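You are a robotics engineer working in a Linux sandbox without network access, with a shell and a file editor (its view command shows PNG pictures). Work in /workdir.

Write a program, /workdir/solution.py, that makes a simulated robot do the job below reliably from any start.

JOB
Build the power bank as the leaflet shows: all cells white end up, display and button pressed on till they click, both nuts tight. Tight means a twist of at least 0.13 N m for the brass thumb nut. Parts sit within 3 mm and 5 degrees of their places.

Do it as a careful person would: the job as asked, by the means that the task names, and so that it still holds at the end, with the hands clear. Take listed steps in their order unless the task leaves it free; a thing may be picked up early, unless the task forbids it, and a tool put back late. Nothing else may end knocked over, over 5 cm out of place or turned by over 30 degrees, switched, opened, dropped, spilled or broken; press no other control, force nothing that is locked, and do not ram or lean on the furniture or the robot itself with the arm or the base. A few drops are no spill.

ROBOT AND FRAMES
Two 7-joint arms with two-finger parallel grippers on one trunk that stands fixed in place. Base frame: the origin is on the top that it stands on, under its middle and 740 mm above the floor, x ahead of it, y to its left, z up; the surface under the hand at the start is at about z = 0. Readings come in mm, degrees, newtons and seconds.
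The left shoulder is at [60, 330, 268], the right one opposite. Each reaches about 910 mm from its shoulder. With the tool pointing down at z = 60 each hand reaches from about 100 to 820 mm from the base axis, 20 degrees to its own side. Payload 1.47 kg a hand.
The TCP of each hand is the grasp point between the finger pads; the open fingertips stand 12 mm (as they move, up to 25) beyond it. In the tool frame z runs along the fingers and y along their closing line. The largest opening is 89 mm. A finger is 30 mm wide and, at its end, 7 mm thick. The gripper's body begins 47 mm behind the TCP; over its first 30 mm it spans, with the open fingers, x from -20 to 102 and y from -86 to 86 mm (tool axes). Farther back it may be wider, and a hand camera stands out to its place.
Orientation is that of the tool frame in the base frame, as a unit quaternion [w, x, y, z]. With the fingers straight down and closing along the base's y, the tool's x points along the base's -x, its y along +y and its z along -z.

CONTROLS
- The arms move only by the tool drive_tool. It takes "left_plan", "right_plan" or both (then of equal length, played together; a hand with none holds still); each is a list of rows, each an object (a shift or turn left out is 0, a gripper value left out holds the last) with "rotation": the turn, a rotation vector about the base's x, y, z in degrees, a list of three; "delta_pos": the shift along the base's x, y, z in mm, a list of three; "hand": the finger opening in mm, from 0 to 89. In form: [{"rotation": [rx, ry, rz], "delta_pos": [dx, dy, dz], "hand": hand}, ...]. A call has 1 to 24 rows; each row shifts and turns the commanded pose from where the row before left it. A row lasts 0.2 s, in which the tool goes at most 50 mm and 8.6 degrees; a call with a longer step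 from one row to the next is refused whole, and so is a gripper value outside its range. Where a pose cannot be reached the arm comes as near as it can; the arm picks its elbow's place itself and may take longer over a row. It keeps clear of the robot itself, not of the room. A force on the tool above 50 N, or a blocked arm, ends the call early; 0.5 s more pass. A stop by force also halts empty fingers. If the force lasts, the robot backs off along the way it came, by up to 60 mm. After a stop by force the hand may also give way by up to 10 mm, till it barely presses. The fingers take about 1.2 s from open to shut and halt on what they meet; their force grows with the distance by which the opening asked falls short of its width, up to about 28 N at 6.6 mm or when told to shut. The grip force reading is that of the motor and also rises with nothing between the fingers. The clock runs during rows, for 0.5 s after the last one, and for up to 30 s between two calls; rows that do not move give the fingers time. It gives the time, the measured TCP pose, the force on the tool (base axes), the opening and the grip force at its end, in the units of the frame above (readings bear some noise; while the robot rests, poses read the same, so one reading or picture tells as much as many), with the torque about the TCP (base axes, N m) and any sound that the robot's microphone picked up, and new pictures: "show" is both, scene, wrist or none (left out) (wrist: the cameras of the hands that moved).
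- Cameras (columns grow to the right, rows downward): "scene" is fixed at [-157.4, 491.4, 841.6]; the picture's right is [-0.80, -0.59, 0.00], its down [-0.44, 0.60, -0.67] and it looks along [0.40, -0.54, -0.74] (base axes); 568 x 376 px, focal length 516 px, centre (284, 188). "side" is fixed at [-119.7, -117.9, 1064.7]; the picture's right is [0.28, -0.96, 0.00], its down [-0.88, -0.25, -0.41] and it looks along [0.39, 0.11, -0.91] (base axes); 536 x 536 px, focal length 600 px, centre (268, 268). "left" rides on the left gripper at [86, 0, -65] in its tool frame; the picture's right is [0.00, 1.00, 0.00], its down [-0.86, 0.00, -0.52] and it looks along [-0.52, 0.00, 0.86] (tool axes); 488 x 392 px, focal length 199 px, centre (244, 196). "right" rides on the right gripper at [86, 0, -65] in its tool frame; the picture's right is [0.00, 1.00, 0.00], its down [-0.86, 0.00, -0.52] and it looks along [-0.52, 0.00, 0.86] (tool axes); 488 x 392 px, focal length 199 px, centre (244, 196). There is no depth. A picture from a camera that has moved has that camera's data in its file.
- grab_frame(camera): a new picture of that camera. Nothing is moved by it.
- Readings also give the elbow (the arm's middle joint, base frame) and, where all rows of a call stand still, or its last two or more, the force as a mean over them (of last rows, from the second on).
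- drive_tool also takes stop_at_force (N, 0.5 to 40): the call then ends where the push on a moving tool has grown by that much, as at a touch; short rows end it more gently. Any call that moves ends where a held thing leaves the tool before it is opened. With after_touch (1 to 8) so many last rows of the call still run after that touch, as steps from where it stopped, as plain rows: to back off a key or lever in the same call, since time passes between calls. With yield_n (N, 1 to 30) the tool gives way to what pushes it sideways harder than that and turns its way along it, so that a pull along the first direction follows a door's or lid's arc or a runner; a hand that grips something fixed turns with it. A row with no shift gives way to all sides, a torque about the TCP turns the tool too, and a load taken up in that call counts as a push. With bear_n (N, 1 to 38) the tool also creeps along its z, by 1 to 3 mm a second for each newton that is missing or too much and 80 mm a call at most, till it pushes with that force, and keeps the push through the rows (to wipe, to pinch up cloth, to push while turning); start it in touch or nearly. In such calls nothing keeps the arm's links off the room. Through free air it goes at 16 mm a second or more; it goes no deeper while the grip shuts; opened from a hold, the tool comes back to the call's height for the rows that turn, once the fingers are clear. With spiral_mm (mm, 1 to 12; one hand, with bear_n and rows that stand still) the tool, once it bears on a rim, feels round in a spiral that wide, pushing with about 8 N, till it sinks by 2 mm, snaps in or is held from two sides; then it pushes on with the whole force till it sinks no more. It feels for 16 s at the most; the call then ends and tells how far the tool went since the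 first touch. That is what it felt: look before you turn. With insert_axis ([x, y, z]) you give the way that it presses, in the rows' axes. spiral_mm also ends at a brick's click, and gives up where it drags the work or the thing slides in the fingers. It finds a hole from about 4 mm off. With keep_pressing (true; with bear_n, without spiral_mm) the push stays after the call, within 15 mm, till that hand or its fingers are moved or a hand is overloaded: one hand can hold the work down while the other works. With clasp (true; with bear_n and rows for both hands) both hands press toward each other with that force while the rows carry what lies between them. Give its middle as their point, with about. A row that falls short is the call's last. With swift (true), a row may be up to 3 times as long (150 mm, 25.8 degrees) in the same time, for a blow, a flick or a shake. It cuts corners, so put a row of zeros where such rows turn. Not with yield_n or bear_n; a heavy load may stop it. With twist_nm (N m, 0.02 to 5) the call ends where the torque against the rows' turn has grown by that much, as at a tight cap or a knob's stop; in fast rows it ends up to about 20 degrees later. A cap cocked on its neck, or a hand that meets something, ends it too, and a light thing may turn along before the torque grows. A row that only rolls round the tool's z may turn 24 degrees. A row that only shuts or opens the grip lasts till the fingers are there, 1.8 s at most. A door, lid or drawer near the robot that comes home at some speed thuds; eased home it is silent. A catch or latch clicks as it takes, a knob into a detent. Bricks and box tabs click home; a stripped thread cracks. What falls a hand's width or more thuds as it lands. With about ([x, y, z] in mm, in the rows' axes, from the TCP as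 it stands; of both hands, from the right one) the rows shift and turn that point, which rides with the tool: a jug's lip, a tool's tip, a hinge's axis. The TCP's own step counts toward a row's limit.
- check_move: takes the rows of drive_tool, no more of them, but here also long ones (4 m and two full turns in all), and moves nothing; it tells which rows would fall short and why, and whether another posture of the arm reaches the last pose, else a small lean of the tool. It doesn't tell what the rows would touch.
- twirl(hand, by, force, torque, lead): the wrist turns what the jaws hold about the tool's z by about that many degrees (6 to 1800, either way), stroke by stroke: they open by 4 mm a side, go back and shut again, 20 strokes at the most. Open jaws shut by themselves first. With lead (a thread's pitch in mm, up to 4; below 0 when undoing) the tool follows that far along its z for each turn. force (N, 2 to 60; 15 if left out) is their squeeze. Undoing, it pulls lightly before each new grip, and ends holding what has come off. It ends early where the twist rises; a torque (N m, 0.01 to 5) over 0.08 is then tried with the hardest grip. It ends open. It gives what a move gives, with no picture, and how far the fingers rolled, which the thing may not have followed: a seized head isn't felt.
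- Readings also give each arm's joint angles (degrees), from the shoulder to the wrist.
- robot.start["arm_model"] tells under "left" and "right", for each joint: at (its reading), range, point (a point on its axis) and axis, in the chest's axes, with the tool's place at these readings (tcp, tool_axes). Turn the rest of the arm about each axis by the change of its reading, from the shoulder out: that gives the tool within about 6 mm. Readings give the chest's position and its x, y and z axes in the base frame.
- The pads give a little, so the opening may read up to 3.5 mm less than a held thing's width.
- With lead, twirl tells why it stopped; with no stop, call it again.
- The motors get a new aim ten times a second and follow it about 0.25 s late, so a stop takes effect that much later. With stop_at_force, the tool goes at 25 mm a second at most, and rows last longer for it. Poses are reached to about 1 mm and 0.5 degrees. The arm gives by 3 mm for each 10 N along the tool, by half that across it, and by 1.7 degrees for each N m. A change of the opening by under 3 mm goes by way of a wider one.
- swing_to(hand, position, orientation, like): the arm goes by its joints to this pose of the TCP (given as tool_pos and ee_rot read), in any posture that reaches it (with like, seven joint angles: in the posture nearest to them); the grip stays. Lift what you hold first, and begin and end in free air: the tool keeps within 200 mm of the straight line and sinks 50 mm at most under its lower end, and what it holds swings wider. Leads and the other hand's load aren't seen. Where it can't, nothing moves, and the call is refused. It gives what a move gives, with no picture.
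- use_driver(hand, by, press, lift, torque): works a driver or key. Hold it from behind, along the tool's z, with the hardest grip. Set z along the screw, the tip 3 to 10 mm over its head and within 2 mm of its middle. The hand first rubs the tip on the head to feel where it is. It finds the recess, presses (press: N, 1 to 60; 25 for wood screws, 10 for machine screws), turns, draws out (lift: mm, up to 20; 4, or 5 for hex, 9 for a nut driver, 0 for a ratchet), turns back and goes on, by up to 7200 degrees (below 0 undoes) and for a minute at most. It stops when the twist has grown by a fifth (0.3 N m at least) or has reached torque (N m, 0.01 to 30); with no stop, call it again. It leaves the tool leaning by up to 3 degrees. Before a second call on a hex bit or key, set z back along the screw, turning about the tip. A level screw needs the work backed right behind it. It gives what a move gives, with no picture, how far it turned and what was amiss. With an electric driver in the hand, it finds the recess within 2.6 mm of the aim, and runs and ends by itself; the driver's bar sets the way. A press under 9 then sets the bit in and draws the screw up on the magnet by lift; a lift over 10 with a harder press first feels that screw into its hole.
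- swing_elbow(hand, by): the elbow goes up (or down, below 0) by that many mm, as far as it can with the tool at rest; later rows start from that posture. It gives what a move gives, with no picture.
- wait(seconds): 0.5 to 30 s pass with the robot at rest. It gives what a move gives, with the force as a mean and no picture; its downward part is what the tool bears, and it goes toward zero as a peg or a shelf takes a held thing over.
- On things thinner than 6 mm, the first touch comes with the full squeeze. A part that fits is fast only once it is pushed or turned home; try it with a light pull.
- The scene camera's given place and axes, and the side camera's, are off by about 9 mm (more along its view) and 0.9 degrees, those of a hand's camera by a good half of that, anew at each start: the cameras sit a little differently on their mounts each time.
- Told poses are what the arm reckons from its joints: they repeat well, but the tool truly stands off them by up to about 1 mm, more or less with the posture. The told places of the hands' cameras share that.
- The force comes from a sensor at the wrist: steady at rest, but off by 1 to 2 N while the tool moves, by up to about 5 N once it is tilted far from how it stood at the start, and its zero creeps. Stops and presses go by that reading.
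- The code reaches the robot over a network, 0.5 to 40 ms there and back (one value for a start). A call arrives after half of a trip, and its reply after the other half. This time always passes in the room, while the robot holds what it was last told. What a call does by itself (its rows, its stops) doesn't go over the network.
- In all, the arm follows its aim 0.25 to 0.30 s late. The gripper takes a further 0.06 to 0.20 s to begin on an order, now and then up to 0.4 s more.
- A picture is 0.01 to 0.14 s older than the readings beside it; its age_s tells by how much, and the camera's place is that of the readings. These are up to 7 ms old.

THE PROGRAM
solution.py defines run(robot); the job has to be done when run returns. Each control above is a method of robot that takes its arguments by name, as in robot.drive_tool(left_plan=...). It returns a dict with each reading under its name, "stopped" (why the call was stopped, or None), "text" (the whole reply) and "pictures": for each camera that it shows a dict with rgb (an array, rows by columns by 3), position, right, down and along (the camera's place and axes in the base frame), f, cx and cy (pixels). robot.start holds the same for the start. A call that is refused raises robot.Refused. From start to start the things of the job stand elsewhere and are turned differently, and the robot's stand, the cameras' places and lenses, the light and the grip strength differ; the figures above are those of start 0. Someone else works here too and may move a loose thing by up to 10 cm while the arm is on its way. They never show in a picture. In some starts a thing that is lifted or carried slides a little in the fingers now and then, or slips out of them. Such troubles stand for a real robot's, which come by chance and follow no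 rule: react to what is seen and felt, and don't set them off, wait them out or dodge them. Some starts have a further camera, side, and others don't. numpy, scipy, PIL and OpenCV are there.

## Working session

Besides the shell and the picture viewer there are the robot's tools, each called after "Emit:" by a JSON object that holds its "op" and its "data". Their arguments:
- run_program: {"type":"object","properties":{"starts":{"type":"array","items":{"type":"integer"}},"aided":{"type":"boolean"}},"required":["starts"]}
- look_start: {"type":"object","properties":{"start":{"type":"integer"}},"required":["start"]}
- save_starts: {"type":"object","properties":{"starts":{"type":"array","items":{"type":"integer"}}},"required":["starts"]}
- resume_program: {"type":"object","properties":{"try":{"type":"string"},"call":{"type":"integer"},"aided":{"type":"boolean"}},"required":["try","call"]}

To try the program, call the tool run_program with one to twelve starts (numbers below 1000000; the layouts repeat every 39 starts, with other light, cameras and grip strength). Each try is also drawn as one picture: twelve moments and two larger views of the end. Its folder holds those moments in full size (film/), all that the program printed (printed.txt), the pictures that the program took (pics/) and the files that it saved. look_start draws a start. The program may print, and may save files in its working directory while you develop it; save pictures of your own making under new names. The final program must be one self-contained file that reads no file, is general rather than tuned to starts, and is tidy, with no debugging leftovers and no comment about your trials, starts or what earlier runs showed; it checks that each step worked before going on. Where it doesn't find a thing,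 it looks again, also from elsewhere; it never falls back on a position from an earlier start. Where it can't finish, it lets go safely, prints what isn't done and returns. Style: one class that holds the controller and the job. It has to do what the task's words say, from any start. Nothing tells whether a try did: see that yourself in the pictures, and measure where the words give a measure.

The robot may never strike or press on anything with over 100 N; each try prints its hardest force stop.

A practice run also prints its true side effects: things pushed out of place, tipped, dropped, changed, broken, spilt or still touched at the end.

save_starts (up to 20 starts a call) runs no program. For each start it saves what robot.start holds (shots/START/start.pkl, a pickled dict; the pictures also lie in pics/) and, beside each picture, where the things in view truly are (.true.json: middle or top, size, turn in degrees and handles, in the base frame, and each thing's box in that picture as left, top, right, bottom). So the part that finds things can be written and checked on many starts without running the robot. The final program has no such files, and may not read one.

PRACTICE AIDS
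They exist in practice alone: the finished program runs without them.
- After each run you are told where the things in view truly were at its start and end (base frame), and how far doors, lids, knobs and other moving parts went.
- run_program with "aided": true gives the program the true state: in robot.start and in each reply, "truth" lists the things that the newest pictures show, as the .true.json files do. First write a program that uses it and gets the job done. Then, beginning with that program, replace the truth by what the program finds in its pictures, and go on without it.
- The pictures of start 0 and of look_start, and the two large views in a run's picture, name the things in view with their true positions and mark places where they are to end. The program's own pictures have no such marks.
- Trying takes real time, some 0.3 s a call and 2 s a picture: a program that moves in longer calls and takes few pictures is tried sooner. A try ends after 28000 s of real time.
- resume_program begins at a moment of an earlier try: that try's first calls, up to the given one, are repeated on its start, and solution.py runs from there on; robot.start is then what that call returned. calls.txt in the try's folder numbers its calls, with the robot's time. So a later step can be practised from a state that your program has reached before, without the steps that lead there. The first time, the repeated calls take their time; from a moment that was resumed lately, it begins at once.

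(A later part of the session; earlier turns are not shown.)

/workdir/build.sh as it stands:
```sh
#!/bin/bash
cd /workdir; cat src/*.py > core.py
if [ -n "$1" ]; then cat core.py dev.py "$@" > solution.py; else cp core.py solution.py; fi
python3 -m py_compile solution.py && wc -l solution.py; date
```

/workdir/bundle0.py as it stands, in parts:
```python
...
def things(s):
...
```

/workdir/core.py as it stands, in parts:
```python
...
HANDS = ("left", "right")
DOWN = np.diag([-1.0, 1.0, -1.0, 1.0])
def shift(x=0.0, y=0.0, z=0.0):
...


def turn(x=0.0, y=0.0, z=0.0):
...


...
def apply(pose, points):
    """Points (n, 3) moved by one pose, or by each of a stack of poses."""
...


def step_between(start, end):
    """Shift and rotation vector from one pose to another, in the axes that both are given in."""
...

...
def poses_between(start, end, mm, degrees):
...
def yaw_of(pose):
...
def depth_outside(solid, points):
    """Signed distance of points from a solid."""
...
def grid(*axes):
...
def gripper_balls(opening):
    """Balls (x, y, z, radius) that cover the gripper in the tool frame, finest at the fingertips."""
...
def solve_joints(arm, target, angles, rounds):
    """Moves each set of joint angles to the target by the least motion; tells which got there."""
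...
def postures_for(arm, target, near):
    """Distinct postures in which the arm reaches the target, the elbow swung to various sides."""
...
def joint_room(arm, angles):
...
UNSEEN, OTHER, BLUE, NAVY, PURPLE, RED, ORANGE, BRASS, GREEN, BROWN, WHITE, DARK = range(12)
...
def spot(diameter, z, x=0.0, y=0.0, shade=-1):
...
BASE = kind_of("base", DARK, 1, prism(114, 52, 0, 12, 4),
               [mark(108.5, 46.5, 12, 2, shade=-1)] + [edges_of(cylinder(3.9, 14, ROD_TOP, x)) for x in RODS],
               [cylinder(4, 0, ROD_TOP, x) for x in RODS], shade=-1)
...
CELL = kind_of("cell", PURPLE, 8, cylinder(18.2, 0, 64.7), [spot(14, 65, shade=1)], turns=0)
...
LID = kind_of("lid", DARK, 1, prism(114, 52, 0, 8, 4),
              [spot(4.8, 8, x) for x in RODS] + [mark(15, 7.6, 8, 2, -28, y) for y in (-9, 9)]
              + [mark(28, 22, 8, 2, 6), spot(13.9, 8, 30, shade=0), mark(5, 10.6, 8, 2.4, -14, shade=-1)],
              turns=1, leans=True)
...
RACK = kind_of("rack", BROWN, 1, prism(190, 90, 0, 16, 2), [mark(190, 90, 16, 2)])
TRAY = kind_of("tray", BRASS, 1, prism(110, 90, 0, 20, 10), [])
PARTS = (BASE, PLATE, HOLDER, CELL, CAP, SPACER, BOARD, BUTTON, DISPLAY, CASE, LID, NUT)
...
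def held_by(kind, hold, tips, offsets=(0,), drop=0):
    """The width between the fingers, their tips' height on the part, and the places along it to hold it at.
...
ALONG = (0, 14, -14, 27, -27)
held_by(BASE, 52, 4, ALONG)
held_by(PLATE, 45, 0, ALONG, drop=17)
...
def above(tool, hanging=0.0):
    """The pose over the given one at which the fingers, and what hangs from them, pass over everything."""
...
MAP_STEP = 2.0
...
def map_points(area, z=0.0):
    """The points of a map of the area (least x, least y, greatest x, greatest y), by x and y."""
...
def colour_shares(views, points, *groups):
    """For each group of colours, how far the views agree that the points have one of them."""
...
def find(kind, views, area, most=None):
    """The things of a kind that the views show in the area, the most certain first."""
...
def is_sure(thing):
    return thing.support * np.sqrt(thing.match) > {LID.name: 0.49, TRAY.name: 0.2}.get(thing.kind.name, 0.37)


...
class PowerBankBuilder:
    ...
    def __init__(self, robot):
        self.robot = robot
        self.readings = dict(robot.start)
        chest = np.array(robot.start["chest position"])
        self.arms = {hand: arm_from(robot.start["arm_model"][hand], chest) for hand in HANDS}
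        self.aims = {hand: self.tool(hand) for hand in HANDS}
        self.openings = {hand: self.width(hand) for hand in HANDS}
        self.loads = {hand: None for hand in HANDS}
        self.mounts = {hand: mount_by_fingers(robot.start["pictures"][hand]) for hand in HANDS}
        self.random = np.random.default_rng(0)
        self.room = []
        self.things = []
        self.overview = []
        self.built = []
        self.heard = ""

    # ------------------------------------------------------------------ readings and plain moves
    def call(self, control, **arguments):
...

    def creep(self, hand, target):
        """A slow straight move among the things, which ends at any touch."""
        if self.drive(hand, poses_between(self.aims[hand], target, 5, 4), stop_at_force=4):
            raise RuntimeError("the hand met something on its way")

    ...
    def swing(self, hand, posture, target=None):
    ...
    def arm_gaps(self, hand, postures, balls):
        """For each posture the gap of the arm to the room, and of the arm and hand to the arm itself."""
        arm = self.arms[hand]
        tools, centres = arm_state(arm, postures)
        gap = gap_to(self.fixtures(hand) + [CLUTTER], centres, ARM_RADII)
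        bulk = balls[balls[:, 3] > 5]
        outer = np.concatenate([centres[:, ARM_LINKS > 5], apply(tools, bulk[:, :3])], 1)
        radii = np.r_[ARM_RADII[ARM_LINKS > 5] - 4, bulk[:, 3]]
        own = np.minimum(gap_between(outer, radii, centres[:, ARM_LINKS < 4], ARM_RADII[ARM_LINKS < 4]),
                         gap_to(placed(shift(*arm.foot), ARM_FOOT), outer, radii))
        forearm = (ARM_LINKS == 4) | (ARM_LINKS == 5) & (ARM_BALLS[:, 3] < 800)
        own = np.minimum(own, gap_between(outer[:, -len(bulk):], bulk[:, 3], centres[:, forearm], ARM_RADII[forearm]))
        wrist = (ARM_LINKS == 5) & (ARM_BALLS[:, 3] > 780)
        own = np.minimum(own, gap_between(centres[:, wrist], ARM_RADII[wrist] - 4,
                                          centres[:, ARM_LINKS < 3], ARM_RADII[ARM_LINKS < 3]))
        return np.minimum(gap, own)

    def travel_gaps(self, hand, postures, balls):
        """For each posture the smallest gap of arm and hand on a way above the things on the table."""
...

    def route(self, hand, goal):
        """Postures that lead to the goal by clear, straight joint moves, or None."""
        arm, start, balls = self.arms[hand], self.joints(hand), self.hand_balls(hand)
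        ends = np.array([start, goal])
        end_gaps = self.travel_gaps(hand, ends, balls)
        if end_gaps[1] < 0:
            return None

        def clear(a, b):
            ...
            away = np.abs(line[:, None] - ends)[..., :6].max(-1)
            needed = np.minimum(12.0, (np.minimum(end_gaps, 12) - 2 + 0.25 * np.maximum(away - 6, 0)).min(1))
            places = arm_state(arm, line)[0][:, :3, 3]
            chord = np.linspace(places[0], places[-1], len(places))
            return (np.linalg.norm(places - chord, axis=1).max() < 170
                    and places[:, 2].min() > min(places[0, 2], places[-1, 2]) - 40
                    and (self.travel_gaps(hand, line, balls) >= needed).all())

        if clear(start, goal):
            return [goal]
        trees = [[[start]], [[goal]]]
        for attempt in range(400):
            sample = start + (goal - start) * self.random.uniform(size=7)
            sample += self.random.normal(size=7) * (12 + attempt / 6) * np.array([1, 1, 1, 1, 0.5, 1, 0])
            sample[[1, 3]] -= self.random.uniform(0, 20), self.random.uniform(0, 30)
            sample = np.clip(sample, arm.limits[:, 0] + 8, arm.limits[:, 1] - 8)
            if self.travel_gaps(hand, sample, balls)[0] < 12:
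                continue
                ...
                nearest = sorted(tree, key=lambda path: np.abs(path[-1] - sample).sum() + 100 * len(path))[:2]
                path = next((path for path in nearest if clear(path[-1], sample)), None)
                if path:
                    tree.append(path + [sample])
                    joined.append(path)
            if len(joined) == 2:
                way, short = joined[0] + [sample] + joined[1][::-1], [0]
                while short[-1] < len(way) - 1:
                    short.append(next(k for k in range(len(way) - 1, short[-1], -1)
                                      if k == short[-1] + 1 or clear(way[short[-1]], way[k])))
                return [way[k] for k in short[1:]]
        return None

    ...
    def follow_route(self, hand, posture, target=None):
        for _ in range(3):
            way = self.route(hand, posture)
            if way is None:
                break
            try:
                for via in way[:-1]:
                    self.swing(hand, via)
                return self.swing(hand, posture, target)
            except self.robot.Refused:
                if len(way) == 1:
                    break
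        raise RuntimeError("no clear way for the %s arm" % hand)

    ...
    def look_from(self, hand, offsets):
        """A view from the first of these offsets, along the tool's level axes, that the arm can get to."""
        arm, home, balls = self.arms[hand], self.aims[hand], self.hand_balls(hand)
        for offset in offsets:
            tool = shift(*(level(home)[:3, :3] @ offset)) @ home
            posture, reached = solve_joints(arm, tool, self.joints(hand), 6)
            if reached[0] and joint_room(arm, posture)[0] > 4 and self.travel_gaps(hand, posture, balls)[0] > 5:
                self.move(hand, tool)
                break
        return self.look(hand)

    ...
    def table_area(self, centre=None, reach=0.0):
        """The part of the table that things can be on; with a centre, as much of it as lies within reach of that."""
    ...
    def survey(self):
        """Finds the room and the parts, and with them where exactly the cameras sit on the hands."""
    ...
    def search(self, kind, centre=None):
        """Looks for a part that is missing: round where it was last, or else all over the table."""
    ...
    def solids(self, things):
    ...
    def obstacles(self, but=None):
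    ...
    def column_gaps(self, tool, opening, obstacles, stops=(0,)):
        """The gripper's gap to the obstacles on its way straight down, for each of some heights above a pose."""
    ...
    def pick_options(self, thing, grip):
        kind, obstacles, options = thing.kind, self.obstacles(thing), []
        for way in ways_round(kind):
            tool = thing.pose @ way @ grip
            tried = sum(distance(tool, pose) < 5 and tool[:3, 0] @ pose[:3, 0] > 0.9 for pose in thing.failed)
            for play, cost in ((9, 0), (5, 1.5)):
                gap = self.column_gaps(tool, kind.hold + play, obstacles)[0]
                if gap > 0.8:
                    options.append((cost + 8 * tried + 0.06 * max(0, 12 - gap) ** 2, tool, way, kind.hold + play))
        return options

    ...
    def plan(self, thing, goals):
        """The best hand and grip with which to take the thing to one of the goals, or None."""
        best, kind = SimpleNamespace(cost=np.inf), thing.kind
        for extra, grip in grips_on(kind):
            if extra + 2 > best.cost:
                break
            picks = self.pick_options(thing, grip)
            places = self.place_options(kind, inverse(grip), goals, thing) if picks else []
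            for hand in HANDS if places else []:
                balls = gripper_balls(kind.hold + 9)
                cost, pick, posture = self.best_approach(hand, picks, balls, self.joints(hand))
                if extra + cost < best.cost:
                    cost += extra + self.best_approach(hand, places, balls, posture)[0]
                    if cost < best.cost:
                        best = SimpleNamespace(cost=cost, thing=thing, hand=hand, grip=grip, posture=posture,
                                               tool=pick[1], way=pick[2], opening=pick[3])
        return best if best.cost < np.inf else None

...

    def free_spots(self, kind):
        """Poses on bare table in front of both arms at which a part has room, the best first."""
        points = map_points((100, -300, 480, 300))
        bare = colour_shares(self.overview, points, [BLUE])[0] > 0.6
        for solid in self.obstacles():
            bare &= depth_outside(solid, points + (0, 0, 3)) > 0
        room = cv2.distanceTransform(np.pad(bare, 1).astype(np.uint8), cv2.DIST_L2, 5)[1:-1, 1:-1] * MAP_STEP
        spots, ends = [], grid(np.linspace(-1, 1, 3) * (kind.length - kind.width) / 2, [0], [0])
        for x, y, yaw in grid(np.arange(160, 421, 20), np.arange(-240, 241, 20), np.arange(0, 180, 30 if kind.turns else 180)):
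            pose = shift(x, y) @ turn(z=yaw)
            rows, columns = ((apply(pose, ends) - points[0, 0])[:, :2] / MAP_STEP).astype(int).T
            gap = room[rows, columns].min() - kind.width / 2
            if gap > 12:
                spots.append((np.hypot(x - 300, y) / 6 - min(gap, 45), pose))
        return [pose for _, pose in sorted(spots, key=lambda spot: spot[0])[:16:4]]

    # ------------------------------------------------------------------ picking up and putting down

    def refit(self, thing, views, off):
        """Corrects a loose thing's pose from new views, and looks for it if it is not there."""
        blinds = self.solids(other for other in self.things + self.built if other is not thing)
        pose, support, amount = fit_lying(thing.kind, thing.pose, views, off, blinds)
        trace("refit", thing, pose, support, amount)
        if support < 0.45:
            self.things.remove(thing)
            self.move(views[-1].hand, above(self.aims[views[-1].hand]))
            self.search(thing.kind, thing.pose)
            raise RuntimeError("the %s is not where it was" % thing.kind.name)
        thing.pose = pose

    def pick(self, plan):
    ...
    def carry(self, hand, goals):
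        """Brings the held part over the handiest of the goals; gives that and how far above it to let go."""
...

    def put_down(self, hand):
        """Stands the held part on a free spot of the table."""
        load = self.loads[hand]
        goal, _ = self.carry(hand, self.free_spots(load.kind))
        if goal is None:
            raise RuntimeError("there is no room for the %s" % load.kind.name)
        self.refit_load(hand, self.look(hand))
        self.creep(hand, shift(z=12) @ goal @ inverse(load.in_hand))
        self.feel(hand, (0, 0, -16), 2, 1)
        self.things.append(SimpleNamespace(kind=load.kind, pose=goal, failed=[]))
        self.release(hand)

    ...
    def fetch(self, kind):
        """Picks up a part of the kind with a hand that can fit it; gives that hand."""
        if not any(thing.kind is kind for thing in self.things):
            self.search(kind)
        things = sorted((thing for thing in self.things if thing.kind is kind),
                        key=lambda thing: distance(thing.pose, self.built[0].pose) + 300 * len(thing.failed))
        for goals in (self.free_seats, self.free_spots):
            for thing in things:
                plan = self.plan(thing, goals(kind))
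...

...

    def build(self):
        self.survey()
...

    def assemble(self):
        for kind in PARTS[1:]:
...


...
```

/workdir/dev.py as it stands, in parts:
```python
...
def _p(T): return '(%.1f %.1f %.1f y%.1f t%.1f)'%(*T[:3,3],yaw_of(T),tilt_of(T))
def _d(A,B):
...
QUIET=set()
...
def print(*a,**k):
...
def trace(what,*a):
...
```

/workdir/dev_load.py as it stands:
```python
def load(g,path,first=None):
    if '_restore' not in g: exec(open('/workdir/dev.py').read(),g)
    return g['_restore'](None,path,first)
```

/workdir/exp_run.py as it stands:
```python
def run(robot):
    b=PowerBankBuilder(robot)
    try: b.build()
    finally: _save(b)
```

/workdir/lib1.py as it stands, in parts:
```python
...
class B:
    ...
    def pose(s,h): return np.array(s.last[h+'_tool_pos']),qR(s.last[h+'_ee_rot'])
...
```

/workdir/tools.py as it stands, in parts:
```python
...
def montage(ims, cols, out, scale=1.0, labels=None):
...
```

```bash
cd /workdir && export OMP_NUM_THREADS=1 OPENBLAS_NUM_THREADS=1 && cat > t6.py <<'EOF'
exec(open('core.py').read())
import dev_load as D, re, pickle
b=D.load(globals(),'runs/030_start7/state_0049.pkl'); b.room=[]; hand='right'; arm=b.arms[hand]; balls=gripper_balls(89)
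for heading,rel,z,q,T,text in pickle.load(open('runs/031_start7/cm.pkl','rb')):
    m=re.search(r'\(row (\d+): ([^;]*);',text); row=int(m.group(1)) if m else 25
    # my model's gaps along the line
    q=q[None]; P=shift(z=z-230)@T; g=[]; Q=[]
    for p in poses_between(T,P,30,5): q,_=solve_joints(arm,p,q,4)
    for k in range(24):
        p=shift(*(turn(z=heading)[:3,:3]@(-10*k,0,0)))@P; q,ok=solve_joints(arm,p,q,4); g.append(b.arm_gaps(hand,q,balls)[0]); Q.append(q[0].copy())
    g=np.array(g); r=340-10*np.arange(24); k=min(row-2,23)
    if rel in(0,90,180,270) or heading==0: print(heading,rel,z,'last ok r',r[k],'mygap there %.0f next %.0f'%(g[k],g[min(k+1,23)]),'my limit',r[np.argmax(g<2)-1],m and m.group(2)[-22:],Q[k].round(0), 'g@280,250',g[[6,9]].round(0))
EOF
python t6.py
```

```text
0 0 26 last ok r 220 mygap there 17 next 7 my limit 210  meet the robot's body [ 131.   39. -110.  174.   64.   42.  139.] g@280,250 [32. 32.]
0 0 90 last ok r 180 mygap there 8 next 1 my limit 180  meet the robot's body [ 146.   72. -131.  179.   49.   73.  146.] g@280,250 [40. 40.]
0 0 155 last ok r 180 mygap there 16 next 6 my limit 170  meet the robot's body [ 139.   79. -142.  171.   37.   86.  144.] g@280,250 [40. 39.]
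0 0 230 last ok r 170 mygap there 14 next 6 my limit 160  meet the robot's body [ 133.   80. -152.  160.   28.   97.  142.] g@280,250 [40. 35.]
0 45 26 last ok r 190 mygap there 18 next 8 my limit 180  meet the robot's body [ -1. -31.   1. 185.   1.  26. 134.] g@280,250 [32. 32.]
0 45 90 last ok r 160 mygap there 14 next 6 my limit 150 (1 is at the shoulder) [ -1. -70.   1. 186.   1.  64. 134.] g@280,250 [40. 40.]
0 45 155 last ok r 130 mygap there 21 next 13 my limit 110  meet the robot's body [ -1. -87.   1. 179.   1.  89. 134.] g@280,250 [40. 40.]
0 45 230 last ok r 130 mygap there 17 next 8 my limit 120  meet the robot's body [ -1. -80.   1. 165.   0.  95. 134.] g@280,250 [40. 40.]
0 90 26 last ok r 180 mygap there 8 next -2 my limit 180 (1 is at the shoulder) [ -0. -36.   0. 187.   0.  28.  90.] g@280,250 [32. 32.]
0 90 90 last ok r 160 mygap there 14 next 6 my limit 150  meet the robot's body [ -0. -70.   0. 186.   0.  64.  90.] g@280,250 [40. 40.]
0 90 155 last ok r 150 mygap there 10 next -0 my limit 150  meet the robot's body [ -0. -78.   0. 177.   0.  81.  90.] g@280,250 [40. 40.]
0 90 230 last ok r 150 mygap there 14 next 5 my limit 140  meet the robot's body [ -0. -74.   0. 164.   0.  90.  90.] g@280,250 [40. 40.]
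0 135 26 last ok r 180 mygap there 8 next -2 my limit 180 (1 is at the shoulder) [  0. -36.  -1. 187.  -1.  29.  46.] g@280,250 [32. 32.]
0 135 90 last ok r 150 mygap there 6 next -1 my limit 150 (1 is at the shoulder) [  0. -77.  -1. 188.  -1.  70.  46.] g@280,250 [40. 40.]
0 135 155 last ok r 120 mygap there 19 next 9 my limit 110  meet the robot's body [  1. -92.  -1. 180.  -1.  93.  46.] g@280,250 [40. 40.]
0 135 230 last ok r 120 mygap there 21 next 12 my limit 110  meet the robot's body [  1. -83.  -0. 166.  -0.  98.  46.] g@280,250 [40. 40.]
0 180 26 last ok r 180 mygap there 8 next -2 my limit 180 (1 is at the shoulder) [  0. -36.  -1. 187.  -1.  29.   1.] g@280,250 [32. 32.]
0 180 90 last ok r 150 mygap there 6 next -1 my limit 150 (1 is at the shoulder) [  0. -77.  -1. 188.  -1.  70.   1.] g@280,250 [40. 40.]
0 180 155 last ok r 130 mygap there 18 next 8 my limit 120  meet the robot's body [  1. -88.  -1. 179.  -1.  89.   1.] g@280,250 [40. 40.]
0 180 230 last ok r 110 mygap there 21 next 21 my limit 110 None [  1. -86.  -0. 166.  -0. 100.   1.] g@280,250 [40. 40.]
0 225 26 last ok r 180 mygap there 8 next -2 my limit 180 (1 is at the shoulder) [  0. -36.  -1. 187.  -1.  29. -44.] g@280,250 [32. 32.]
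0 225 90 last ok r 150 mygap there 6 next -1 my limit 150 (1 is at the shoulder) [  0. -77.  -1. 188.  -1.  70. -45.] g@280,250 [40. 40.]
0 225 155 last ok r 120 mygap there 14 next 6 my limit 110  meet the robot's body [  1. -92.  -0. 180.  -0.  93. -44.] g@280,250 [40. 40.]
0 225 230 last ok r 130 mygap there 19 next 10 my limit 120  meet the robot's body [  1. -80.  -0. 165.  -0.  95. -44.] g@280,250 [40. 40.]
0 270 26 last ok r 180 mygap there 8 next -2 my limit 180 (1 is at the shoulder) [  0. -36.  -1. 187.  -1.  29. -89.] g@280,250 [32. 32.]
0 270 90 last ok r 160 mygap there 14 next 6 my limit 150  meet the robot's body [  0. -70.  -1. 186.  -1.  64. -89.] g@280,250 [40. 40.]
0 270 155 last ok r 150 mygap there 10 next -0 my limit 150  meet the robot's body [  1. -78.  -1. 177.  -1.  81. -89.] g@280,250 [40. 40.]
0 270 230 last ok r 150 mygap there 14 next 5 my limit 140  meet the robot's body [  1. -74.  -0. 164.  -0.  90. -89.] g@280,250 [40. 40.]
0 315 26 last ok r 180 mygap there 8 next -2 my limit 180 (1 is at the shoulder) [   1.  -36.   -2.  187.   -2.   29. -134.] g@280,250 [32. 32.]
0 315 90 last ok r 150 mygap there 6 next -1 my limit 150 (1 is at the shoulder) [   1.  -77.   -2.  188.   -2.   69. -134.] g@280,250 [40. 40.]
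0 315 155 last ok r 140 mygap there 4 next -6 my limit 140  meet the robot's body [   1.  -83.   -1.  178.   -1.   85. -134.] g@280,250 [40. 40.]
0 315 230 last ok r 130 mygap there 3 next -5 my limit 130  meet the robot's body [   1.  -80.   -1.  165.   -1.   95. -134.] g@280,250 [40. 40.]
70 0 26 last ok r 240 mygap there 24 next 16 my limit 220  meet the robot's body [ -55.   34.  108.  170.  -60.   38. -140.] g@280,250 [32. 31.]
70 0 90 last ok r 190 mygap there 13 next 7 my limit 170  meet the robot's body [ -74.   68.  130.  178.  -49.   69. -146.] g@280,250 [40. 40.]
70 0 155 last ok r 170 mygap there -5 next -7 my limit 200  meet the robot's body [ -71.   82.  144.  173.  -35.   88. -145.] g@280,250 [40. 37.]
70 0 230 last ok r 160 mygap there -4 next -4 my limit 190  meet the robot's body [ -65.   82.  154.  161.  -26.   99. -143.] g@280,250 [40. 39.]
70 90 26 last ok r 180 mygap there 9 next -1 my limit 180 (1 is at the shoulder) [ 69. -36.   2. 187.   3.  29.  88.] g@280,250 [32. 32.]
70 90 90 last ok r 150 mygap there 6 next -1 my limit 150 (1 is at the shoulder) [ 69. -77.   2. 188.   2.  70.  89.] g@280,250 [40. 40.]
70 90 155 last ok r 150 mygap there 10 next -0 my limit 150  meet the robot's body [ 69. -78.   2. 177.   2.  81.  89.] g@280,250 [40. 40.]
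70 90 230 last ok r 150 mygap there 14 next 5 my limit 140  meet the robot's body [ 68. -74.   1. 164.   1.  90.  88.] g@280,250 [40. 40.]
70 180 26 last ok r 180 mygap there 8 next -2 my limit 180 (1 is at the shoulder) [ 69. -36.   2. 187.   2.  29.  -1.] g@280,250 [32. 32.]
70 180 90 last ok r 150 mygap there 6 next -1 my limit 150 (1 is at the shoulder) [ 69. -77.   1. 188.   1.  70.  -1.] g@280,250 [40. 40.]
70 180 155 last ok r 130 mygap there 18 next 8 my limit 120  meet the robot's body [ 69. -88.   1. 179.   1.  89.  -1.] g@280,250 [40. 40.]
70 180 230 last ok r 110 mygap there 21 next 21 my limit 110 None [ 69. -86.   1. 166.   1. 100.  -1.] g@280,250 [40. 40.]
70 270 26 last ok r 180 mygap there 8 next -2 my limit 180 (1 is at the shoulder) [ 70. -36.  -0. 187.  -0.  28. -90.] g@280,250 [32. 32.]
70 270 90 last ok r 150 mygap there 6 next -1 my limit 150 (1 is at the shoulder) [ 70. -77.  -0. 188.  -0.  69. -90.] g@280,250 [40. 40.]
70 270 155 last ok r 150 mygap there 10 next -0 my limit 150  meet the robot's body [ 70. -78.  -0. 177.  -0.  81. -90.] g@280,250 [40. 40.]
70 270 230 last ok r 150 mygap there 14 next 5 my limit 140  meet the robot's body [ 70. -74.  -0. 164.  -0.  90. -90.] g@280,250 [40. 40.]
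```

```bash
cd /workdir && export OMP_NUM_THREADS=1 OPENBLAS_NUM_THREADS=1 && cat > t6.py <<'EOF'
exec(open('core.py').read())
import dev_load as D, re, pickle
b=D.load(globals(),'runs/030_start7/state_0049.pkl'); hand='right'; arm=b.arms[hand]; balls=gripper_balls(54)
print(arm.limits.T)
for P in (shift(178,-112)@turn(z=-74),shift(301,-395)@turn(z=19),shift(133,-106)@turn(z=-7)):
  for yaw in (0,180):
    tool=P@shift(z=36)@turn(z=yaw)@DOWN
    ps=postures_for(arm,above(tool,30),np.array([0,-20,0,110,0,70,0.]))
    q=ps
    for p in poses_between(above(tool,30),tool,30,5): q,ok=solve_joints(arm,p,q,3)
    for i in np.argsort(np.abs(ps[:,2]))[:2]: print(yaw,ps[i].round(0),q[i].round(0),b.arm_gaps(hand,np.array([ps[i],q[i]]),balls).round(0),joint_room(arm,np.array([ps[i],q[i]])).round(0))
log=pickle.load(open('runs/030_start7/log.pkl','rb'))
for e in log[-3:]: print(e['n'],e['readings']['right_joint angles'],e['readings']['right_tool_pos'])
EOF
python t6.py; sed -n 64,79p runs/030_start7/calls.txt
```

```text
[[-175. -116. -175.   -3. -175.  -95. -175.]
 [ 175.  118.  175.  181.  175.  178.  175.]]
0 [ 61. -45.   0. 162.   0.  63. -45.] [ 61. -18.   0. 174.   0.  24. -45.] [40. 40.] [19.  7.]
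0 [ 76. -46. -13. 161. -11.  64. -35.] [ 76. -19. -19. 173. -14.  25. -35.] [40. 40.] [20.  8.]
180 [ 61. -45.   0. 162.   0.  63. 135.] [ 61. -18.   0. 174.   0.  24. 135.] [40. 40.] [19.  7.]
180 [ 76. -46. -13. 161. -11.  64. 145.] [ 76. -19. -19. 173. -14.  25. 145.] [40. 40.] [20.  8.]
0 [-15. -44.   0. 161.   0.  63. 146.] [-15. -17.   0. 173.   0.  24. 146.] [40. 40.] [20.  8.]
0 [ -1. -45. -13. 161. -10.  64. 155.] [ -1. -18. -19. 173. -14.  25. 155.] [40. 40.] [20.  8.]
180 [-15. -44.   0. 161.   0.  63. -34.] [-15. -17.   0. 173.   0.  24. -34.] [40. 40.] [20.  8.]
180 [ -1. -45. -13. 161. -10.  64. -25.] [ -1. -18. -19. 173. -14.  25. -25.] [40. 40.] [20.  8.]
0 [  72.  -48.   -0.  163.   -0.   65. -101.] [  72.  -21.   -0.  176.   -0.   25. -101.] [40. 40.] [18.  5.]
0 [  58.  -49.   13.  163.   11.   66. -111.] [  58.  -22.   19.  176.   16.   26. -111.] [40. 40.] [18.  5.]
180 [ 72. -48.  -0. 163.  -0.  65.  79.] [ 72. -21.  -0. 176.  -0.  25.  79.] [40. 40.] [18.  5.]
180 [ 58. -49.  13. 163.  11.  66.  69.] [ 58. -22.  19. 176.  16.  26.  69.] [40. 40.] [18.  5.]
55 [52.0, -34.6, -51.1, 150.5, 147.9, -57.2, -41.9] [249.1, -399.3, 151.1]
59 [70.8, -18.5, -77.0, 155.2, 146.1, -34.4, -43.4] [250.7, -398.1, 54.8]
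79 [61.4, -64.4, 0.8, 174.4, 0.6, 69.8, -44.3] [146.4, -167.9, 151.0]
64 133.2 s drive_tool
65 134.2 s drive_tool
66 135.7 s drive_tool
67 136.8 s swing_to
68 138.6 s swing_to
69 140.6 s wait
70 141.8 s swing_to
71 144.3 s swing_to
72 147.7 s swing_to
73 148.6 s drive_tool
74 149.6 s wait
75 149.6 s grab_frame
```

```bash
cd /workdir && export OMP_NUM_THREADS=1 OPENBLAS_NUM_THREADS=1 && cat > t6.py <<'EOF'
exec(open('core.py').read())
import dev_load as D, re, pickle, tools
print({t[-1] for t in pickle.load(open('runs/031_start7/cm.pkl','rb')) if 'row ' not in t[-1]})
ims=[]
for f in ('runs/030_start6/state_0043.pkl','runs/030_start7/state_0049.pkl','runs/030_start2/state_0052.pkl'):
    b=D.load(globals(),f)
    points=map_points((0,-760,600,440)); blue=colour_shares(b.overview,points,[BLUE])[0]
    im=(np.dstack([blue>0.6,blue,blue>0.4])*255).astype(np.uint8)
    for s in b.obstacles(): im[depth_outside(s,points+(0,0,3))<0]=(0,0,255)
    ims.append(im[::-1,::-1].copy())
    print([(_p(t.pose),round(t.support,2),round(t.match,2)) for t in find(RACK,b.overview,b.table_area())][:2],[t.kind.name for t in b.things if t.kind in (RACK,TRAY)])
tools.montage(ims,1,'v/a.png',1.3)
EOF
python t6.py
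```

```text
set()
[('(280.0 -56.6 -0.0 y89.8 t0.0)', np.float64(0.35), np.float64(0.59)), ('(34.6 -689.3 -0.1 y-0.1 t0.0)', np.float64(0.22), np.float64(0.49))] ['tray']
[('(277.4 -57.2 0.2 y90.1 t0.0)', np.float64(0.6), np.float64(0.65)), ('(535.6 -686.5 -0.4 y0.1 t0.0)', np.float64(0.25), np.float64(0.33))] ['tray', 'rack']
[('(281.6 -157.7 0.3 y89.9 t0.0)', np.float64(0.57), np.float64(0.57)), ('(32.8 -792.4 -0.2 y2.8 t0.0)', np.float64(0.17), np.float64(0.48))] ['rack', 'tray']
```

View /workdir/v/a.png

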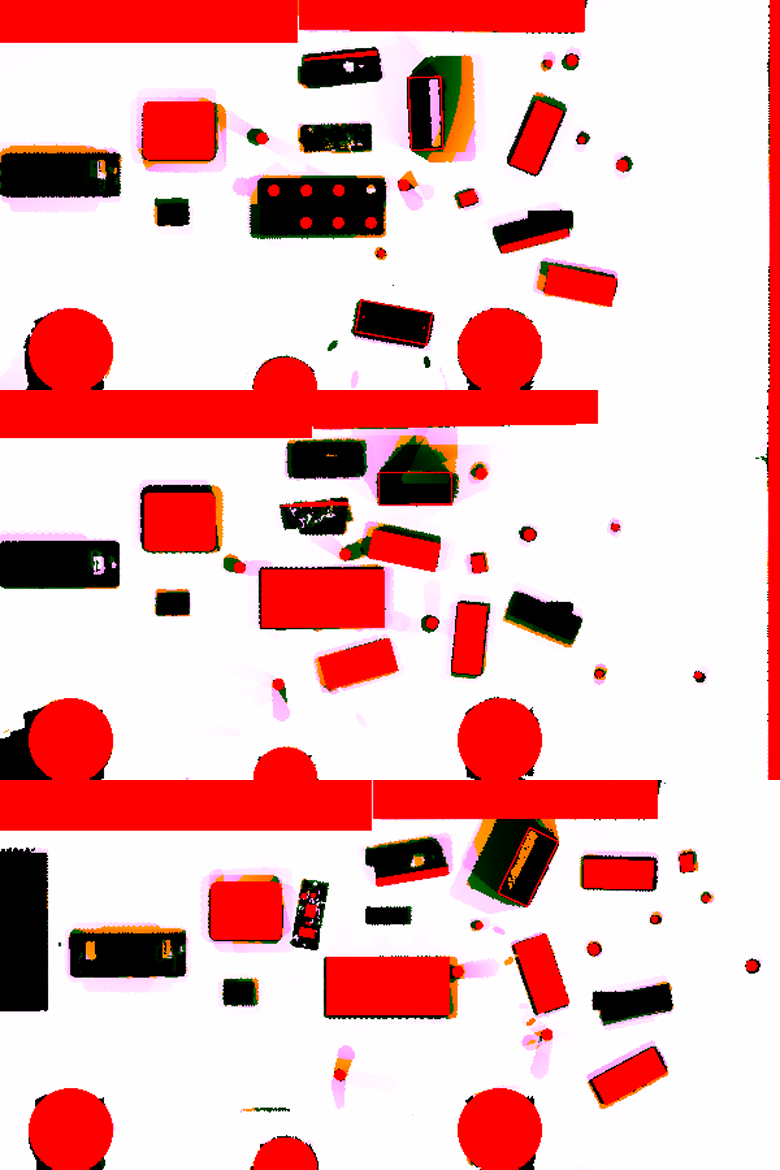

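```bash
cd /workdir && export OMP_NUM_THREADS=1 OPENBLAS_NUM_THREADS=1 && python - <<'EOF'
import pickle,re
print({t[-1] for t in pickle.load(open('runs/031_start7/cm.pkl','rb')) if not re.search(r'\(row (\d+): ([^;]*);',t[-1])})
s=open('src/50_motion.py').read()
s=s.replace("        return np.minimum(gap, own)\n","        return np.minimum(gap, own - 12)\n")
s=s.replace("def route(self, hand, goal):","def route(self, hand, goal, direct):")
s=s.replace("        if clear(start, goal):\n            return [goal]","        if direct and clear(start, goal):\n            return [goal]")
s=s.replace("short.append(next(k for k in range(len(way) - 1, short[-1], -1)\n","short.append(next(k for k in range(len(way) - 1 - (short == [0]), short[-1], -1)\n")
old=s[s.index("        for _ in range(3):\n            way = self.route"):s.index('        raise RuntimeError("no clear way')]
new='''        for attempt in range(6):
            way = self.route(hand, posture, attempt == 0)
            if way is None:
                break
            try:
                for via in way[:-1]:
                    self.swing(hand, via)
                return self.swing(hand, posture, target)
            except self.robot.Refused:
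                continue
'''
s=s.replace(old,new)
s=s.replace('''    def creep(self''','''    def can_move(self, hand, target):
        delta, rotation = step_between(self.aims[hand], target)
        rows = [{"delta_pos": (delta / 6).tolist(), "rotation": (rotation / 6).tolist()}] * 6
        return "fall short" not in self.call("check_move", **{hand + "_plan": rows})["text"]

    def creep(self''')
open('src/50_motion.py','w').write(s)
s=open('src/60_seeing.py').read()
s=s.replace('''            if reached[0] and joint_room(arm, posture)[0] > 4 and self.travel_gaps(hand, posture, balls)[0] > 5:
''','''            if (reached[0] and joint_room(arm, posture)[0] > 4 and self.travel_gaps(hand, posture, balls)[0] > 5
                    and self.can_move(hand, tool)):
''')
open('src/60_seeing.py','w').write(s)
s=open('src/40_finding.py').read()
s=s.replace("{LID.name: 0.49, TRAY.name: 0.2}","{LID.name: 0.49, RACK.name: 0.22, TRAY.name: 0.2}")
open('src/40_finding.py','w').write(s)
s=open('src/70_handling.py').read()
old=s[s.index('    def free_spots('):s.index('    # ------------------------------------------------------------------ picking up and')]
new='''    def strain(self, points):
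        """For each hand, how awkward it is to work at the points: close to its foot, far off, or by the camera post."""
        spans = np.array([np.linalg.norm((points - self.arms[hand].foot)[..., :2], axis=-1) for hand in HANDS])
        return (np.maximum(0, 290 - spans) / 15 + np.maximum(0, spans - 620) / 15
                + np.maximum(0, 170 - np.linalg.norm(points[..., :2], axis=-1)) / 20)

    def free_spots(self, kind, cost):
        """Some poses on bare table at which a part has room; cost rates the places of its ends, lower being better."""
        points = map_points((60, -720, 560, 360))
        bare = colour_shares(self.overview, points, [BLUE])[0] > 0.6
        for solid in self.vacated:
            bare |= depth_outside(solid, points + (0, 0, 1)) < 10
        for solid in self.obstacles():
            bare &= depth_outside(solid, points + (0, 0, 1)) > 0
        room = cv2.distanceTransform(np.pad(bare, 1).astype(np.uint8), cv2.DIST_L2, 5)[1:-1, 1:-1] * MAP_STEP
        yaws = np.arange(0, 180, 15 if kind.turns else 180)
        poses = np.array([shift(x, y) for x, y in grid(np.arange(120, 501, 10), np.arange(-660, 301, 10))])
        poses = (poses[:, None] @ np.array([turn(z=yaw) for yaw in yaws])).reshape(-1, 4, 4)
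        ends = apply(poses, grid(np.linspace(-1, 1, 3) * (kind.length - kind.width) / 2, [0], [0]))
        rows, columns = ((ends - points[0, 0])[..., :2] / MAP_STEP).astype(int).transpose(2, 0, 1)
        gaps = room[rows, columns].min(1) - kind.width / 2
        costs = np.where(gaps > 14, cost(ends) + np.maximum(0, 45 - gaps) / 12, np.inf)
        spots = []
        while len(spots) < 4 and costs.min() < np.inf:
            spots.append(poses[costs.argmin()])
            costs[np.linalg.norm(poses[:, :3, 3] - spots[-1][:3, 3], axis=1) < 35] = np.inf
        return spots

    def handy_spots(self, kind):
        """Free spots that both hands get to."""
        return self.free_spots(kind, lambda ends: self.strain(ends).max(-1).sum(0))

'''
s=s.replace(old,new)
s=s.replace("goal, _ = self.carry(hand, self.free_spots(load.kind))","goal, _ = self.carry(hand, spots or self.handy_spots(load.kind))")
s=s.replace("def put_down(self, hand):","def put_down(self, hand, spots=None):")
s=s.replace("for goals in (self.free_seats, self.free_spots):","for goals in (self.free_seats, self.handy_spots):")
s=s.replace("        self.things.remove(thing)\n        self.loads[hand] = ","        self.things.remove(thing)\n        self.vacated += [] if kind.leans or kind is CELL else self.solids([thing])\n        self.loads[hand] = ")
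s=s.replace('''            for play, cost in ((9, 0), (5, 1.5)):
''','''            if self.column_gaps(tool, kind.hold + 5, self.solids([thing]))[0] < 0:
                continue
            for play, cost in ((9, 0), (5, 1.5)):
''')
old=s[s.index("    def build(self):"):s.index("    def assemble(self):")]
new='''    def set_up_base(self):
        """Moves the base to a handier spot if the arms that get to the parts can hardly work on it where it is."""
        base = next(thing for thing in self.things if thing.kind is BASE)
        fetching = self.strain(np.array([thing.pose[:3, 3] for thing in self.things if thing.kind in PARTS[1:]]))
        fetching = np.maximum(0, fetching - 3)

        def cost(ends):
            working = self.strain(ends).max(-1)
            return (fetching[:, None] + working[..., None]).min(0).mean(-1) - fetching.min(0).mean()

        now = cost(apply(base.pose, [(x, 0, 0) for x in (-31, 31)])[None])[0]
        trace("base", now)
        if now > 3.5:
            spots = self.free_spots(BASE, cost)
            plan = next((plan for plan in (self.plan(base, [spot]) for spot in spots) if plan), None)
            trace("spots", [(spot[:2, 3].round(), round(yaw_of(spot))) for spot in spots], plan and plan.cost)
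            if plan:
                self.pick(plan)
                self.put_down(plan.hand, plan.goals)
                base = self.things[-1]
        self.things.remove(base)
        self.built.append(SimpleNamespace(kind=BASE, seat=np.eye(4), pose=base.pose))

    def build(self):
        self.survey()
        self.set_up_base()
        self.assemble()

'''
s=s.replace(old,new)
s=s.replace("tool=pick[1], way=pick[2], opening=pick[3])","tool=pick[1], way=pick[2], opening=pick[3], goals=goals)")
open('src/70_handling.py','w').write(s)
s=open('src/50_motion.py').read()
s=s.replace('        self.heard = ""\n','        self.vacated = []\n        self.heard = ""\n')
open('src/50_motion.py','w').write(s)
s=open('src/35_parts.py').read()
s=s.replace("held_by(BASE, 52, 4, ALONG)","held_by(BASE, 52, 4, (-16, 16, 0))")
open('src/35_parts.py','w').write(s)
EOF
./build.sh >/dev/null; cat > t6.py <<'EOF'
exec(open('core.py').read())
import dev_load as D, glob, time
for s in (0,1,2,3,4,6,7,8):
    b=D.load(globals(),sorted(glob.glob('runs/030_start%d/state_*.pkl'%s))[0]); b.vacated=[]; QUIET.add('all')
    base=b.built.pop(); b.things.append(SimpleNamespace(kind=BASE,pose=base.pose,failed=[]))
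    b.pick=lambda plan: print('pick',plan.hand,_d(base.pose,plan.tool),plan.posture.round()); b.put_down=lambda h,g: print('put',_p(g[0]))
    t=time.process_time(); print(s,_p(base.pose)); b.set_up_base(); print('cpu %.1f'%(time.process_time()-t))
EOF
python t6.py
```

```text
{'every row is in reach'}
0 (272.8 28.1 0.2 y173.1 t0.0)
  base 0.0
cpu 0.0
1 (174.0 30.3 0.1 y166.9 t0.0)
  base 1.07
cpu 0.0
2 (300.8 -394.9 0.3 y18.9 t0.0)
  base 4.37
  spots [(array([170.,  30.]), 90), (array([130., 160.]), 90), (array([150., 110.]), 120), (array([150., 190.]), 60)] 4.72
pick right [16.00 0.00 26.34|180.00 -0.00 0.00] [ 24. -49. -34. 158. -27.  68.  -8.]
put (170.0 30.0 0.0 y90.0 t0.0)
cpu 1.0
3 (244.3 -16.5 -0.3 y0.8 t0.0)
  base 0.0
cpu 0.0
4 (212.8 -39.7 0.4 y-2.1 t0.0)
  base 0.0
cpu 0.0
6 (103.1 -166.8 -0.0 y79.6 t0.0)
  base 2.61
cpu 0.0
7 (177.5 -112.3 0.5 y105.7 t0.0)
  base 1.27
cpu 0.0
8 (333.1 22.6 0.3 y11.4 t0.0)
  base 0.0
cpu 0.0
```

```bash
cd /workdir && export OMP_NUM_THREADS=1 OPENBLAS_NUM_THREADS=1 && python - <<'EOF'
s=open('src/70_handling.py').read()
s=s.replace("np.maximum(0, spans - 620) / 15\n","np.maximum(0, spans - 630) ** 2 / 1000\n")
s=s.replace('''        fetching = np.maximum(0, fetching - 3)
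''','''        fetching -= fetching.min(0)
''')
s=s.replace("return (fetching[:, None] + working[..., None]).min(0).mean(-1) - fetching.min(0).mean()","return (fetching[:, None] + working[..., None]).min(0).max(-1)")
open('src/70_handling.py','w').write(s)
EOF
./build.sh > /dev/null; python t6.py; ./build.sh exp_run.py
```

```text
0 (272.8 28.1 0.2 y173.1 t0.0)
  base 0.0
cpu 0.0
1 (174.0 30.3 0.1 y166.9 t0.0)
  base 1.07
cpu 0.0
2 (300.8 -394.9 0.3 y18.9 t0.0)
  base 7.42
  spots [(array([170.,  30.]), 90), (array([200.,  10.]), 150), (array([230., -10.]), 0), (array([450., 180.]), 135)] 4.72
pick right [16.00 0.00 26.34|180.00 -0.00 0.00] [ 24. -49. -34. 158. -27.  68.  -8.]
put (170.0 30.0 0.0 y90.0 t0.0)
cpu 1.0
3 (244.3 -16.5 -0.3 y0.8 t0.0)
  base 0.0
cpu 0.0
4 (212.8 -39.7 0.4 y-2.1 t0.0)
  base 0.0
cpu 0.0
6 (103.1 -166.8 -0.0 y79.6 t0.0)
  base 10.12
  spots [(array([160.,  20.]), 90), (array([170., -20.]), 90), (array([160.,  60.]), 60), (array([470.,  60.]), 60)] 5.96
pick left [16.00 0.00 26.34|0.00 180.00 0.00] [ 84.   5.   0. 119.  -0.  56. -16.]
put (160.0 20.0 0.0 y90.0 t0.0)
cpu 1.2
7 (177.5 -112.3 0.5 y105.7 t0.0)
  base 4.26
  spots [(array([200.,  80.]), 30), (array([240.,  90.]), 15), (array([440.,  50.]), 0), (array([170., 100.]), 30)] 5.75
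pick left [-16.00 0.00 26.34|0.00 180.00 0.00] [ 75.   4.  -0. 121.   0.  56.   1.]
put (200.0 80.0 0.0 y30.0 t0.0)
cpu 1.0
8 (333.1 22.6 0.3 y11.4 t0.0)
  base 0.0
cpu 0.0
1601 solution.py
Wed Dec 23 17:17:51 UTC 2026
```

Emit:
{"op": "run_program", "data": {"starts": [6,1,0], "aided": true}}

```text
start 6: the program crashed; ended at 288 s after 173 calls; force stops 0; side effects: pb cell5 is still touched; picture: runs/032_start6/film.png
truly, at the start (base frame, mm): power bank base middle [102.0, -168.0, 54.0], turned 80.0 degrees; green contact plate middle [242.0, -380.0, 9.0], turned -76.0 degrees; black cell holder middle [158.0, -453.0, 12.0], turned 79.0 degrees; purple cell middle [305.0, 17.0, 33.0], turned -90.0 degrees; purple cell middle [305.0, -33.0, 33.0], turned -43.0 degrees; purple cell middle [305.0, -83.0, 33.0], turned 4.0 degrees; purple cell middle [313.0, -183.0, 33.0], turned 118.0 degrees; purple cell middle [385.0, 34.0, 33.0], turned -14.0 degrees; purple cell middle [255.0, -33.0, 33.0], turned 145.0 degrees; purple cell middle [255.0, -83.0, 33.0], turned -168.0 degrees; purple cell middle [255.0, -133.0, 33.0], turned -121.0 degrees; orange cell cap middle [385.0, -387.0, 7.0], turned 157.0 degrees; white spacer middle [499.0, -406.0, 5.0], turned 71.0 degrees; white spacer middle [208.0, -149.0, 5.0], turned 30.0 degrees; blue control board middle [385.0, -81.0, 15.0], turned -89.0 degrees; silver case middle [423.0, -217.0, 40.0], turned -178.0 degrees
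truly, at the end (base frame, mm): power bank base middle [160.0, 21.0, 54.0], turned 90.0 degrees; green contact plate middle [161.0, 21.0, 6.0], turned 90.0 degrees; black cell holder middle [161.0, 21.0, 20.0], turned -90.0 degrees; purple cell middle [305.0, 17.0, 33.0], turned -90.0 degrees; purple cell middle [305.0, -33.0, 33.0], turned -43.0 degrees; purple cell middle [305.0, -83.0, 33.0], turned 4.0 degrees; purple cell middle [313.0, -183.0, 33.0], turned 118.0 degrees; purple cell middle [385.0, 34.0, 33.0], turned -14.0 degrees; purple cell middle [255.0, -33.0, 33.0], turned 145.0 degrees; purple cell middle [255.0, -83.0, 33.0], turned -168.0 degrees; purple cell middle [255.0, -133.0, 33.0], turned -121.0 degrees; orange cell cap middle [385.0, -387.0, 7.0], turned 157.0 degrees; white spacer middle [499.0, -406.0, 5.0], turned 71.0 degrees; white spacer middle [208.0, -149.0, 5.0], turned 30.0 degrees; blue control board middle [385.0, -81.0, 15.0], turned -89.0 degrees; silver case middle [423.0, -217.0, 40.0], turned -178.0 degrees
Traceback (most recent call last):
  File "solution.py", line 1600, in run
    try: b.build()
         ~~~~~~~^^
  File "solution.py", line 1511, in build
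    self.assemble()
    ~~~~~~~~~~~~~^^
  File "solution.py", line 1595, in asm
    return assemble(self)
  File "solution.py", line 1516, in assemble
    if not self.fit_part(kind):
           ~~~~~~~~~~~~~^^^^^^
  File "solution.py", line 1592, in fp
    r=fit_part(self,kind); _checkpoint(self,kind.name); return r
  File "solution.py", line 1478, in fit_part
    self.install(next((hand for hand in HANDS if self.loads[hand]), None) or self.fetch(kind))
                                                                             ~~~~~~~~~~^^^^^^
  File "solution.py", line 1456, in fetch
    self.pick(plan)
    ~~~~~~~~~^^^^^^
  File "solution.py", line 1303, in pick
    self.things.remove(thing)
    ~~~~~~~~~~~~~~~~~~^^^^^^^
ValueError: The truth value of an array with more than one element is ambiguous. Use a.any() or a.all()

start 1: the program crashed; ended at 235 s after 133 calls; force stops 0; side effects: pb cell7 is still touched; picture: runs/032_start1/film.png
truly, at the start (base frame, mm): power bank base middle [174.0, 30.0, 54.0], turned -13.0 degrees; green contact plate middle [179.0, -114.0, 7.0], turned -110.0 degrees; black cell holder middle [78.0, -120.0, 12.0], turned 104.0 degrees; purple cell middle [255.0, 268.0, 33.0], turned -90.0 degrees; purple cell middle [255.0, 217.0, 33.0], turned -43.0 degrees; purple cell middle [255.0, 168.0, 33.0], turned 4.0 degrees; purple cell middle [255.0, 117.0, 33.0], turned 51.0 degrees; purple cell middle [234.0, 313.0, 33.0], turned -74.0 degrees; purple cell middle [205.0, 217.0, 33.0], turned 145.0 degrees; purple cell middle [205.0, 168.0, 33.0], turned -168.0 degrees; purple cell middle [205.0, 117.0, 33.0], turned -121.0 degrees; orange cell cap middle [292.0, -183.0, 7.0], turned -71.0 degrees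; white spacer middle [159.0, -215.0, 5.0], turned 158.0 degrees; white spacer middle [261.0, -38.0, 5.0], turned 45.0 degrees; blue control board middle [321.0, 249.0, 13.0], turned -83.0 degrees; silver case middle [393.0, 38.0, 40.0], turned 54.0 degrees
truly, at the end (base frame, mm): power bank base middle [175.0, 30.0, 54.0], turned -13.0 degrees; green contact plate middle [175.0, 30.0, 6.0], turned -13.0 degrees; black cell holder middle [175.0, 31.0, 20.0], turned 167.0 degrees; purple cell middle [255.0, 268.0, 33.0], turned -90.0 degrees; purple cell middle [255.0, 217.0, 33.0], turned -43.0 degrees; purple cell middle [255.0, 168.0, 33.0], turned 4.0 degrees; purple cell middle [255.0, 117.0, 33.0], turned 51.0 degrees; purple cell middle [234.0, 313.0, 33.0], turned -74.0 degrees; purple cell middle [205.0, 217.0, 33.0], turned 145.0 degrees; purple cell middle [205.0, 168.0, 33.0], turned -168.0 degrees; purple cell middle [205.0, 118.0, 33.0], turned -121.0 degrees; orange cell cap middle [292.0, -183.0, 7.0], turned -71.0 degrees; white spacer middle [159.0, -215.0, 5.0], turned 158.0 degrees; white spacer middle [261.0, -38.0, 5.0], turned 45.0 degrees; blue control board middle [321.0, 249.0, 13.0], turned -83.0 degrees; silver case middle [393.0, 38.0, 40.0], turned 54.0 degrees
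Traceback (most recent call last):
  File "solution.py", line 1600, in run
    try: b.build()
         ~~~~~~~^^
  File "solution.py", line 1511, in build
    self.assemble()
    ~~~~~~~~~~~~~^^
  File "solution.py", line 1595, in asm
    return assemble(self)
  File "solution.py", line 1516, in assemble
    if not self.fit_part(kind):
           ~~~~~~~~~~~~~^^^^^^
  File "solution.py", line 1592, in fp
    r=fit_part(self,kind); _checkpoint(self,kind.name); return r
  File "solution.py", line 1478, in fit_part
    self.install(next((hand for hand in HANDS if self.loads[hand]), None) or self.fetch(kind))
                                                                             ~~~~~~~~~~^^^^^^
  File "solution.py", line 1456, in fetch
    self.pick(plan)
    ~~~~~~~~~^^^^^^
  File "solution.py", line 1303, in pick
    self.things.remove(thing)
    ~~~~~~~~~~~~~~~~~~^^^^^^^
ValueError: The truth value of an array with more than one element is ambiguous. Use a.any() or a.all()

start 0: the program crashed; ended at 226 s after 134 calls; force stops 0; side effects: pb cell2 is still touched; picture: runs/032_start0/film.png
truly, at the start (base frame, mm): power bank base middle [273.0, 28.0, 54.0], turned 173.0 degrees; green contact plate middle [207.0, -165.0, 11.0], turned -82.0 degrees; black cell holder middle [221.0, -356.0, 12.0], turned -139.0 degrees; purple cell middle [341.0, 260.0, 33.0], turned -32.0 degrees; purple cell middle [255.0, 217.0, 33.0], turned -43.0 degrees; purple cell middle [255.0, 167.0, 33.0], turned 4.0 degrees; purple cell middle [404.0, -197.0, 33.0], turned -111.0 degrees; purple cell middle [41.0, 196.0, 33.0], turned 104.0 degrees; purple cell middle [205.0, 217.0, 33.0], turned 145.0 degrees; purple cell middle [205.0, 167.0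, 33.0], turned -168.0 degrees; purple cell middle [145.0, -190.0, 33.0], turned 46.0 degrees; orange cell cap middle [310.0, -176.0, 7.0], turned 161.0 degrees; white spacer middle [112.0, 61.0, 5.0], turned -139.0 degrees; white spacer middle [95.0, -59.0, 5.0], turned 71.0 degrees; blue control board middle [312.0, 174.0, 12.0], turned -94.0 degrees; silver case middle [429.0, 14.0, 40.0], turned -78.0 degrees
truly, at the end (base frame, mm): power bank base middle [273.0, 28.0, 54.0], turned 173.0 degrees; green contact plate middle [273.0, 28.0, 6.0], turned -6.0 degrees; black cell holder middle [273.0, 27.0, 20.0], turned 173.0 degrees; purple cell middle [341.0, 260.0, 33.0], turned -32.0 degrees; purple cell middle [255.0, 217.0, 33.0], turned -43.0 degrees; purple cell middle [255.0, 167.0, 33.0], turned 4.0 degrees; purple cell middle [404.0, -197.0, 33.0], turned -111.0 degrees; purple cell middle [41.0, 196.0, 33.0], turned 104.0 degrees; purple cell middle [205.0, 217.0, 33.0], turned 145.0 degrees; purple cell middle [205.0, 167.0, 33.0], turned -168.0 degrees; purple cell middle [145.0, -190.0, 33.0], turned 46.0 degrees; orange cell cap middle [310.0, -176.0, 7.0], turned 161.0 degrees; white spacer middle [112.0, 61.0, 5.0], turned -139.0 degrees; white spacer middle [95.0, -59.0, 5.0], turned 71.0 degrees; blue control board middle [312.0, 174.0, 12.0], turned -94.0 degrees; silver case middle [429.0, 14.0, 40.0], turned -78.0 degrees
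Traceback (most recent call last):
  File "solution.py", line 1600, in run
    try: b.build()
         ~~~~~~~^^
  File "solution.py", line 1511, in build
    self.assemble()
    ~~~~~~~~~~~~~^^
  File "solution.py", line 1595, in asm
    return assemble(self)
  File "solution.py", line 1516, in assemble
    if not self.fit_part(kind):
           ~~~~~~~~~~~~~^^^^^^
  File "solution.py", line 1592, in fp
    r=fit_part(self,kind); _checkpoint(self,kind.name); return r
  File "solution.py", line 1478, in fit_part
    self.install(next((hand for hand in HANDS if self.loads[hand]), None) or self.fetch(kind))
                                                                             ~~~~~~~~~~^^^^^^
  File "solution.py", line 1456, in fetch
    self.pick(plan)
    ~~~~~~~~~^^^^^^
  File "solution.py", line 1303, in pick
    self.things.remove(thing)
    ~~~~~~~~~~~~~~~~~~^^^^^^^
ValueError: The truth value of an array with more than one element is ambiguous. Use a.any() or a.all()
```

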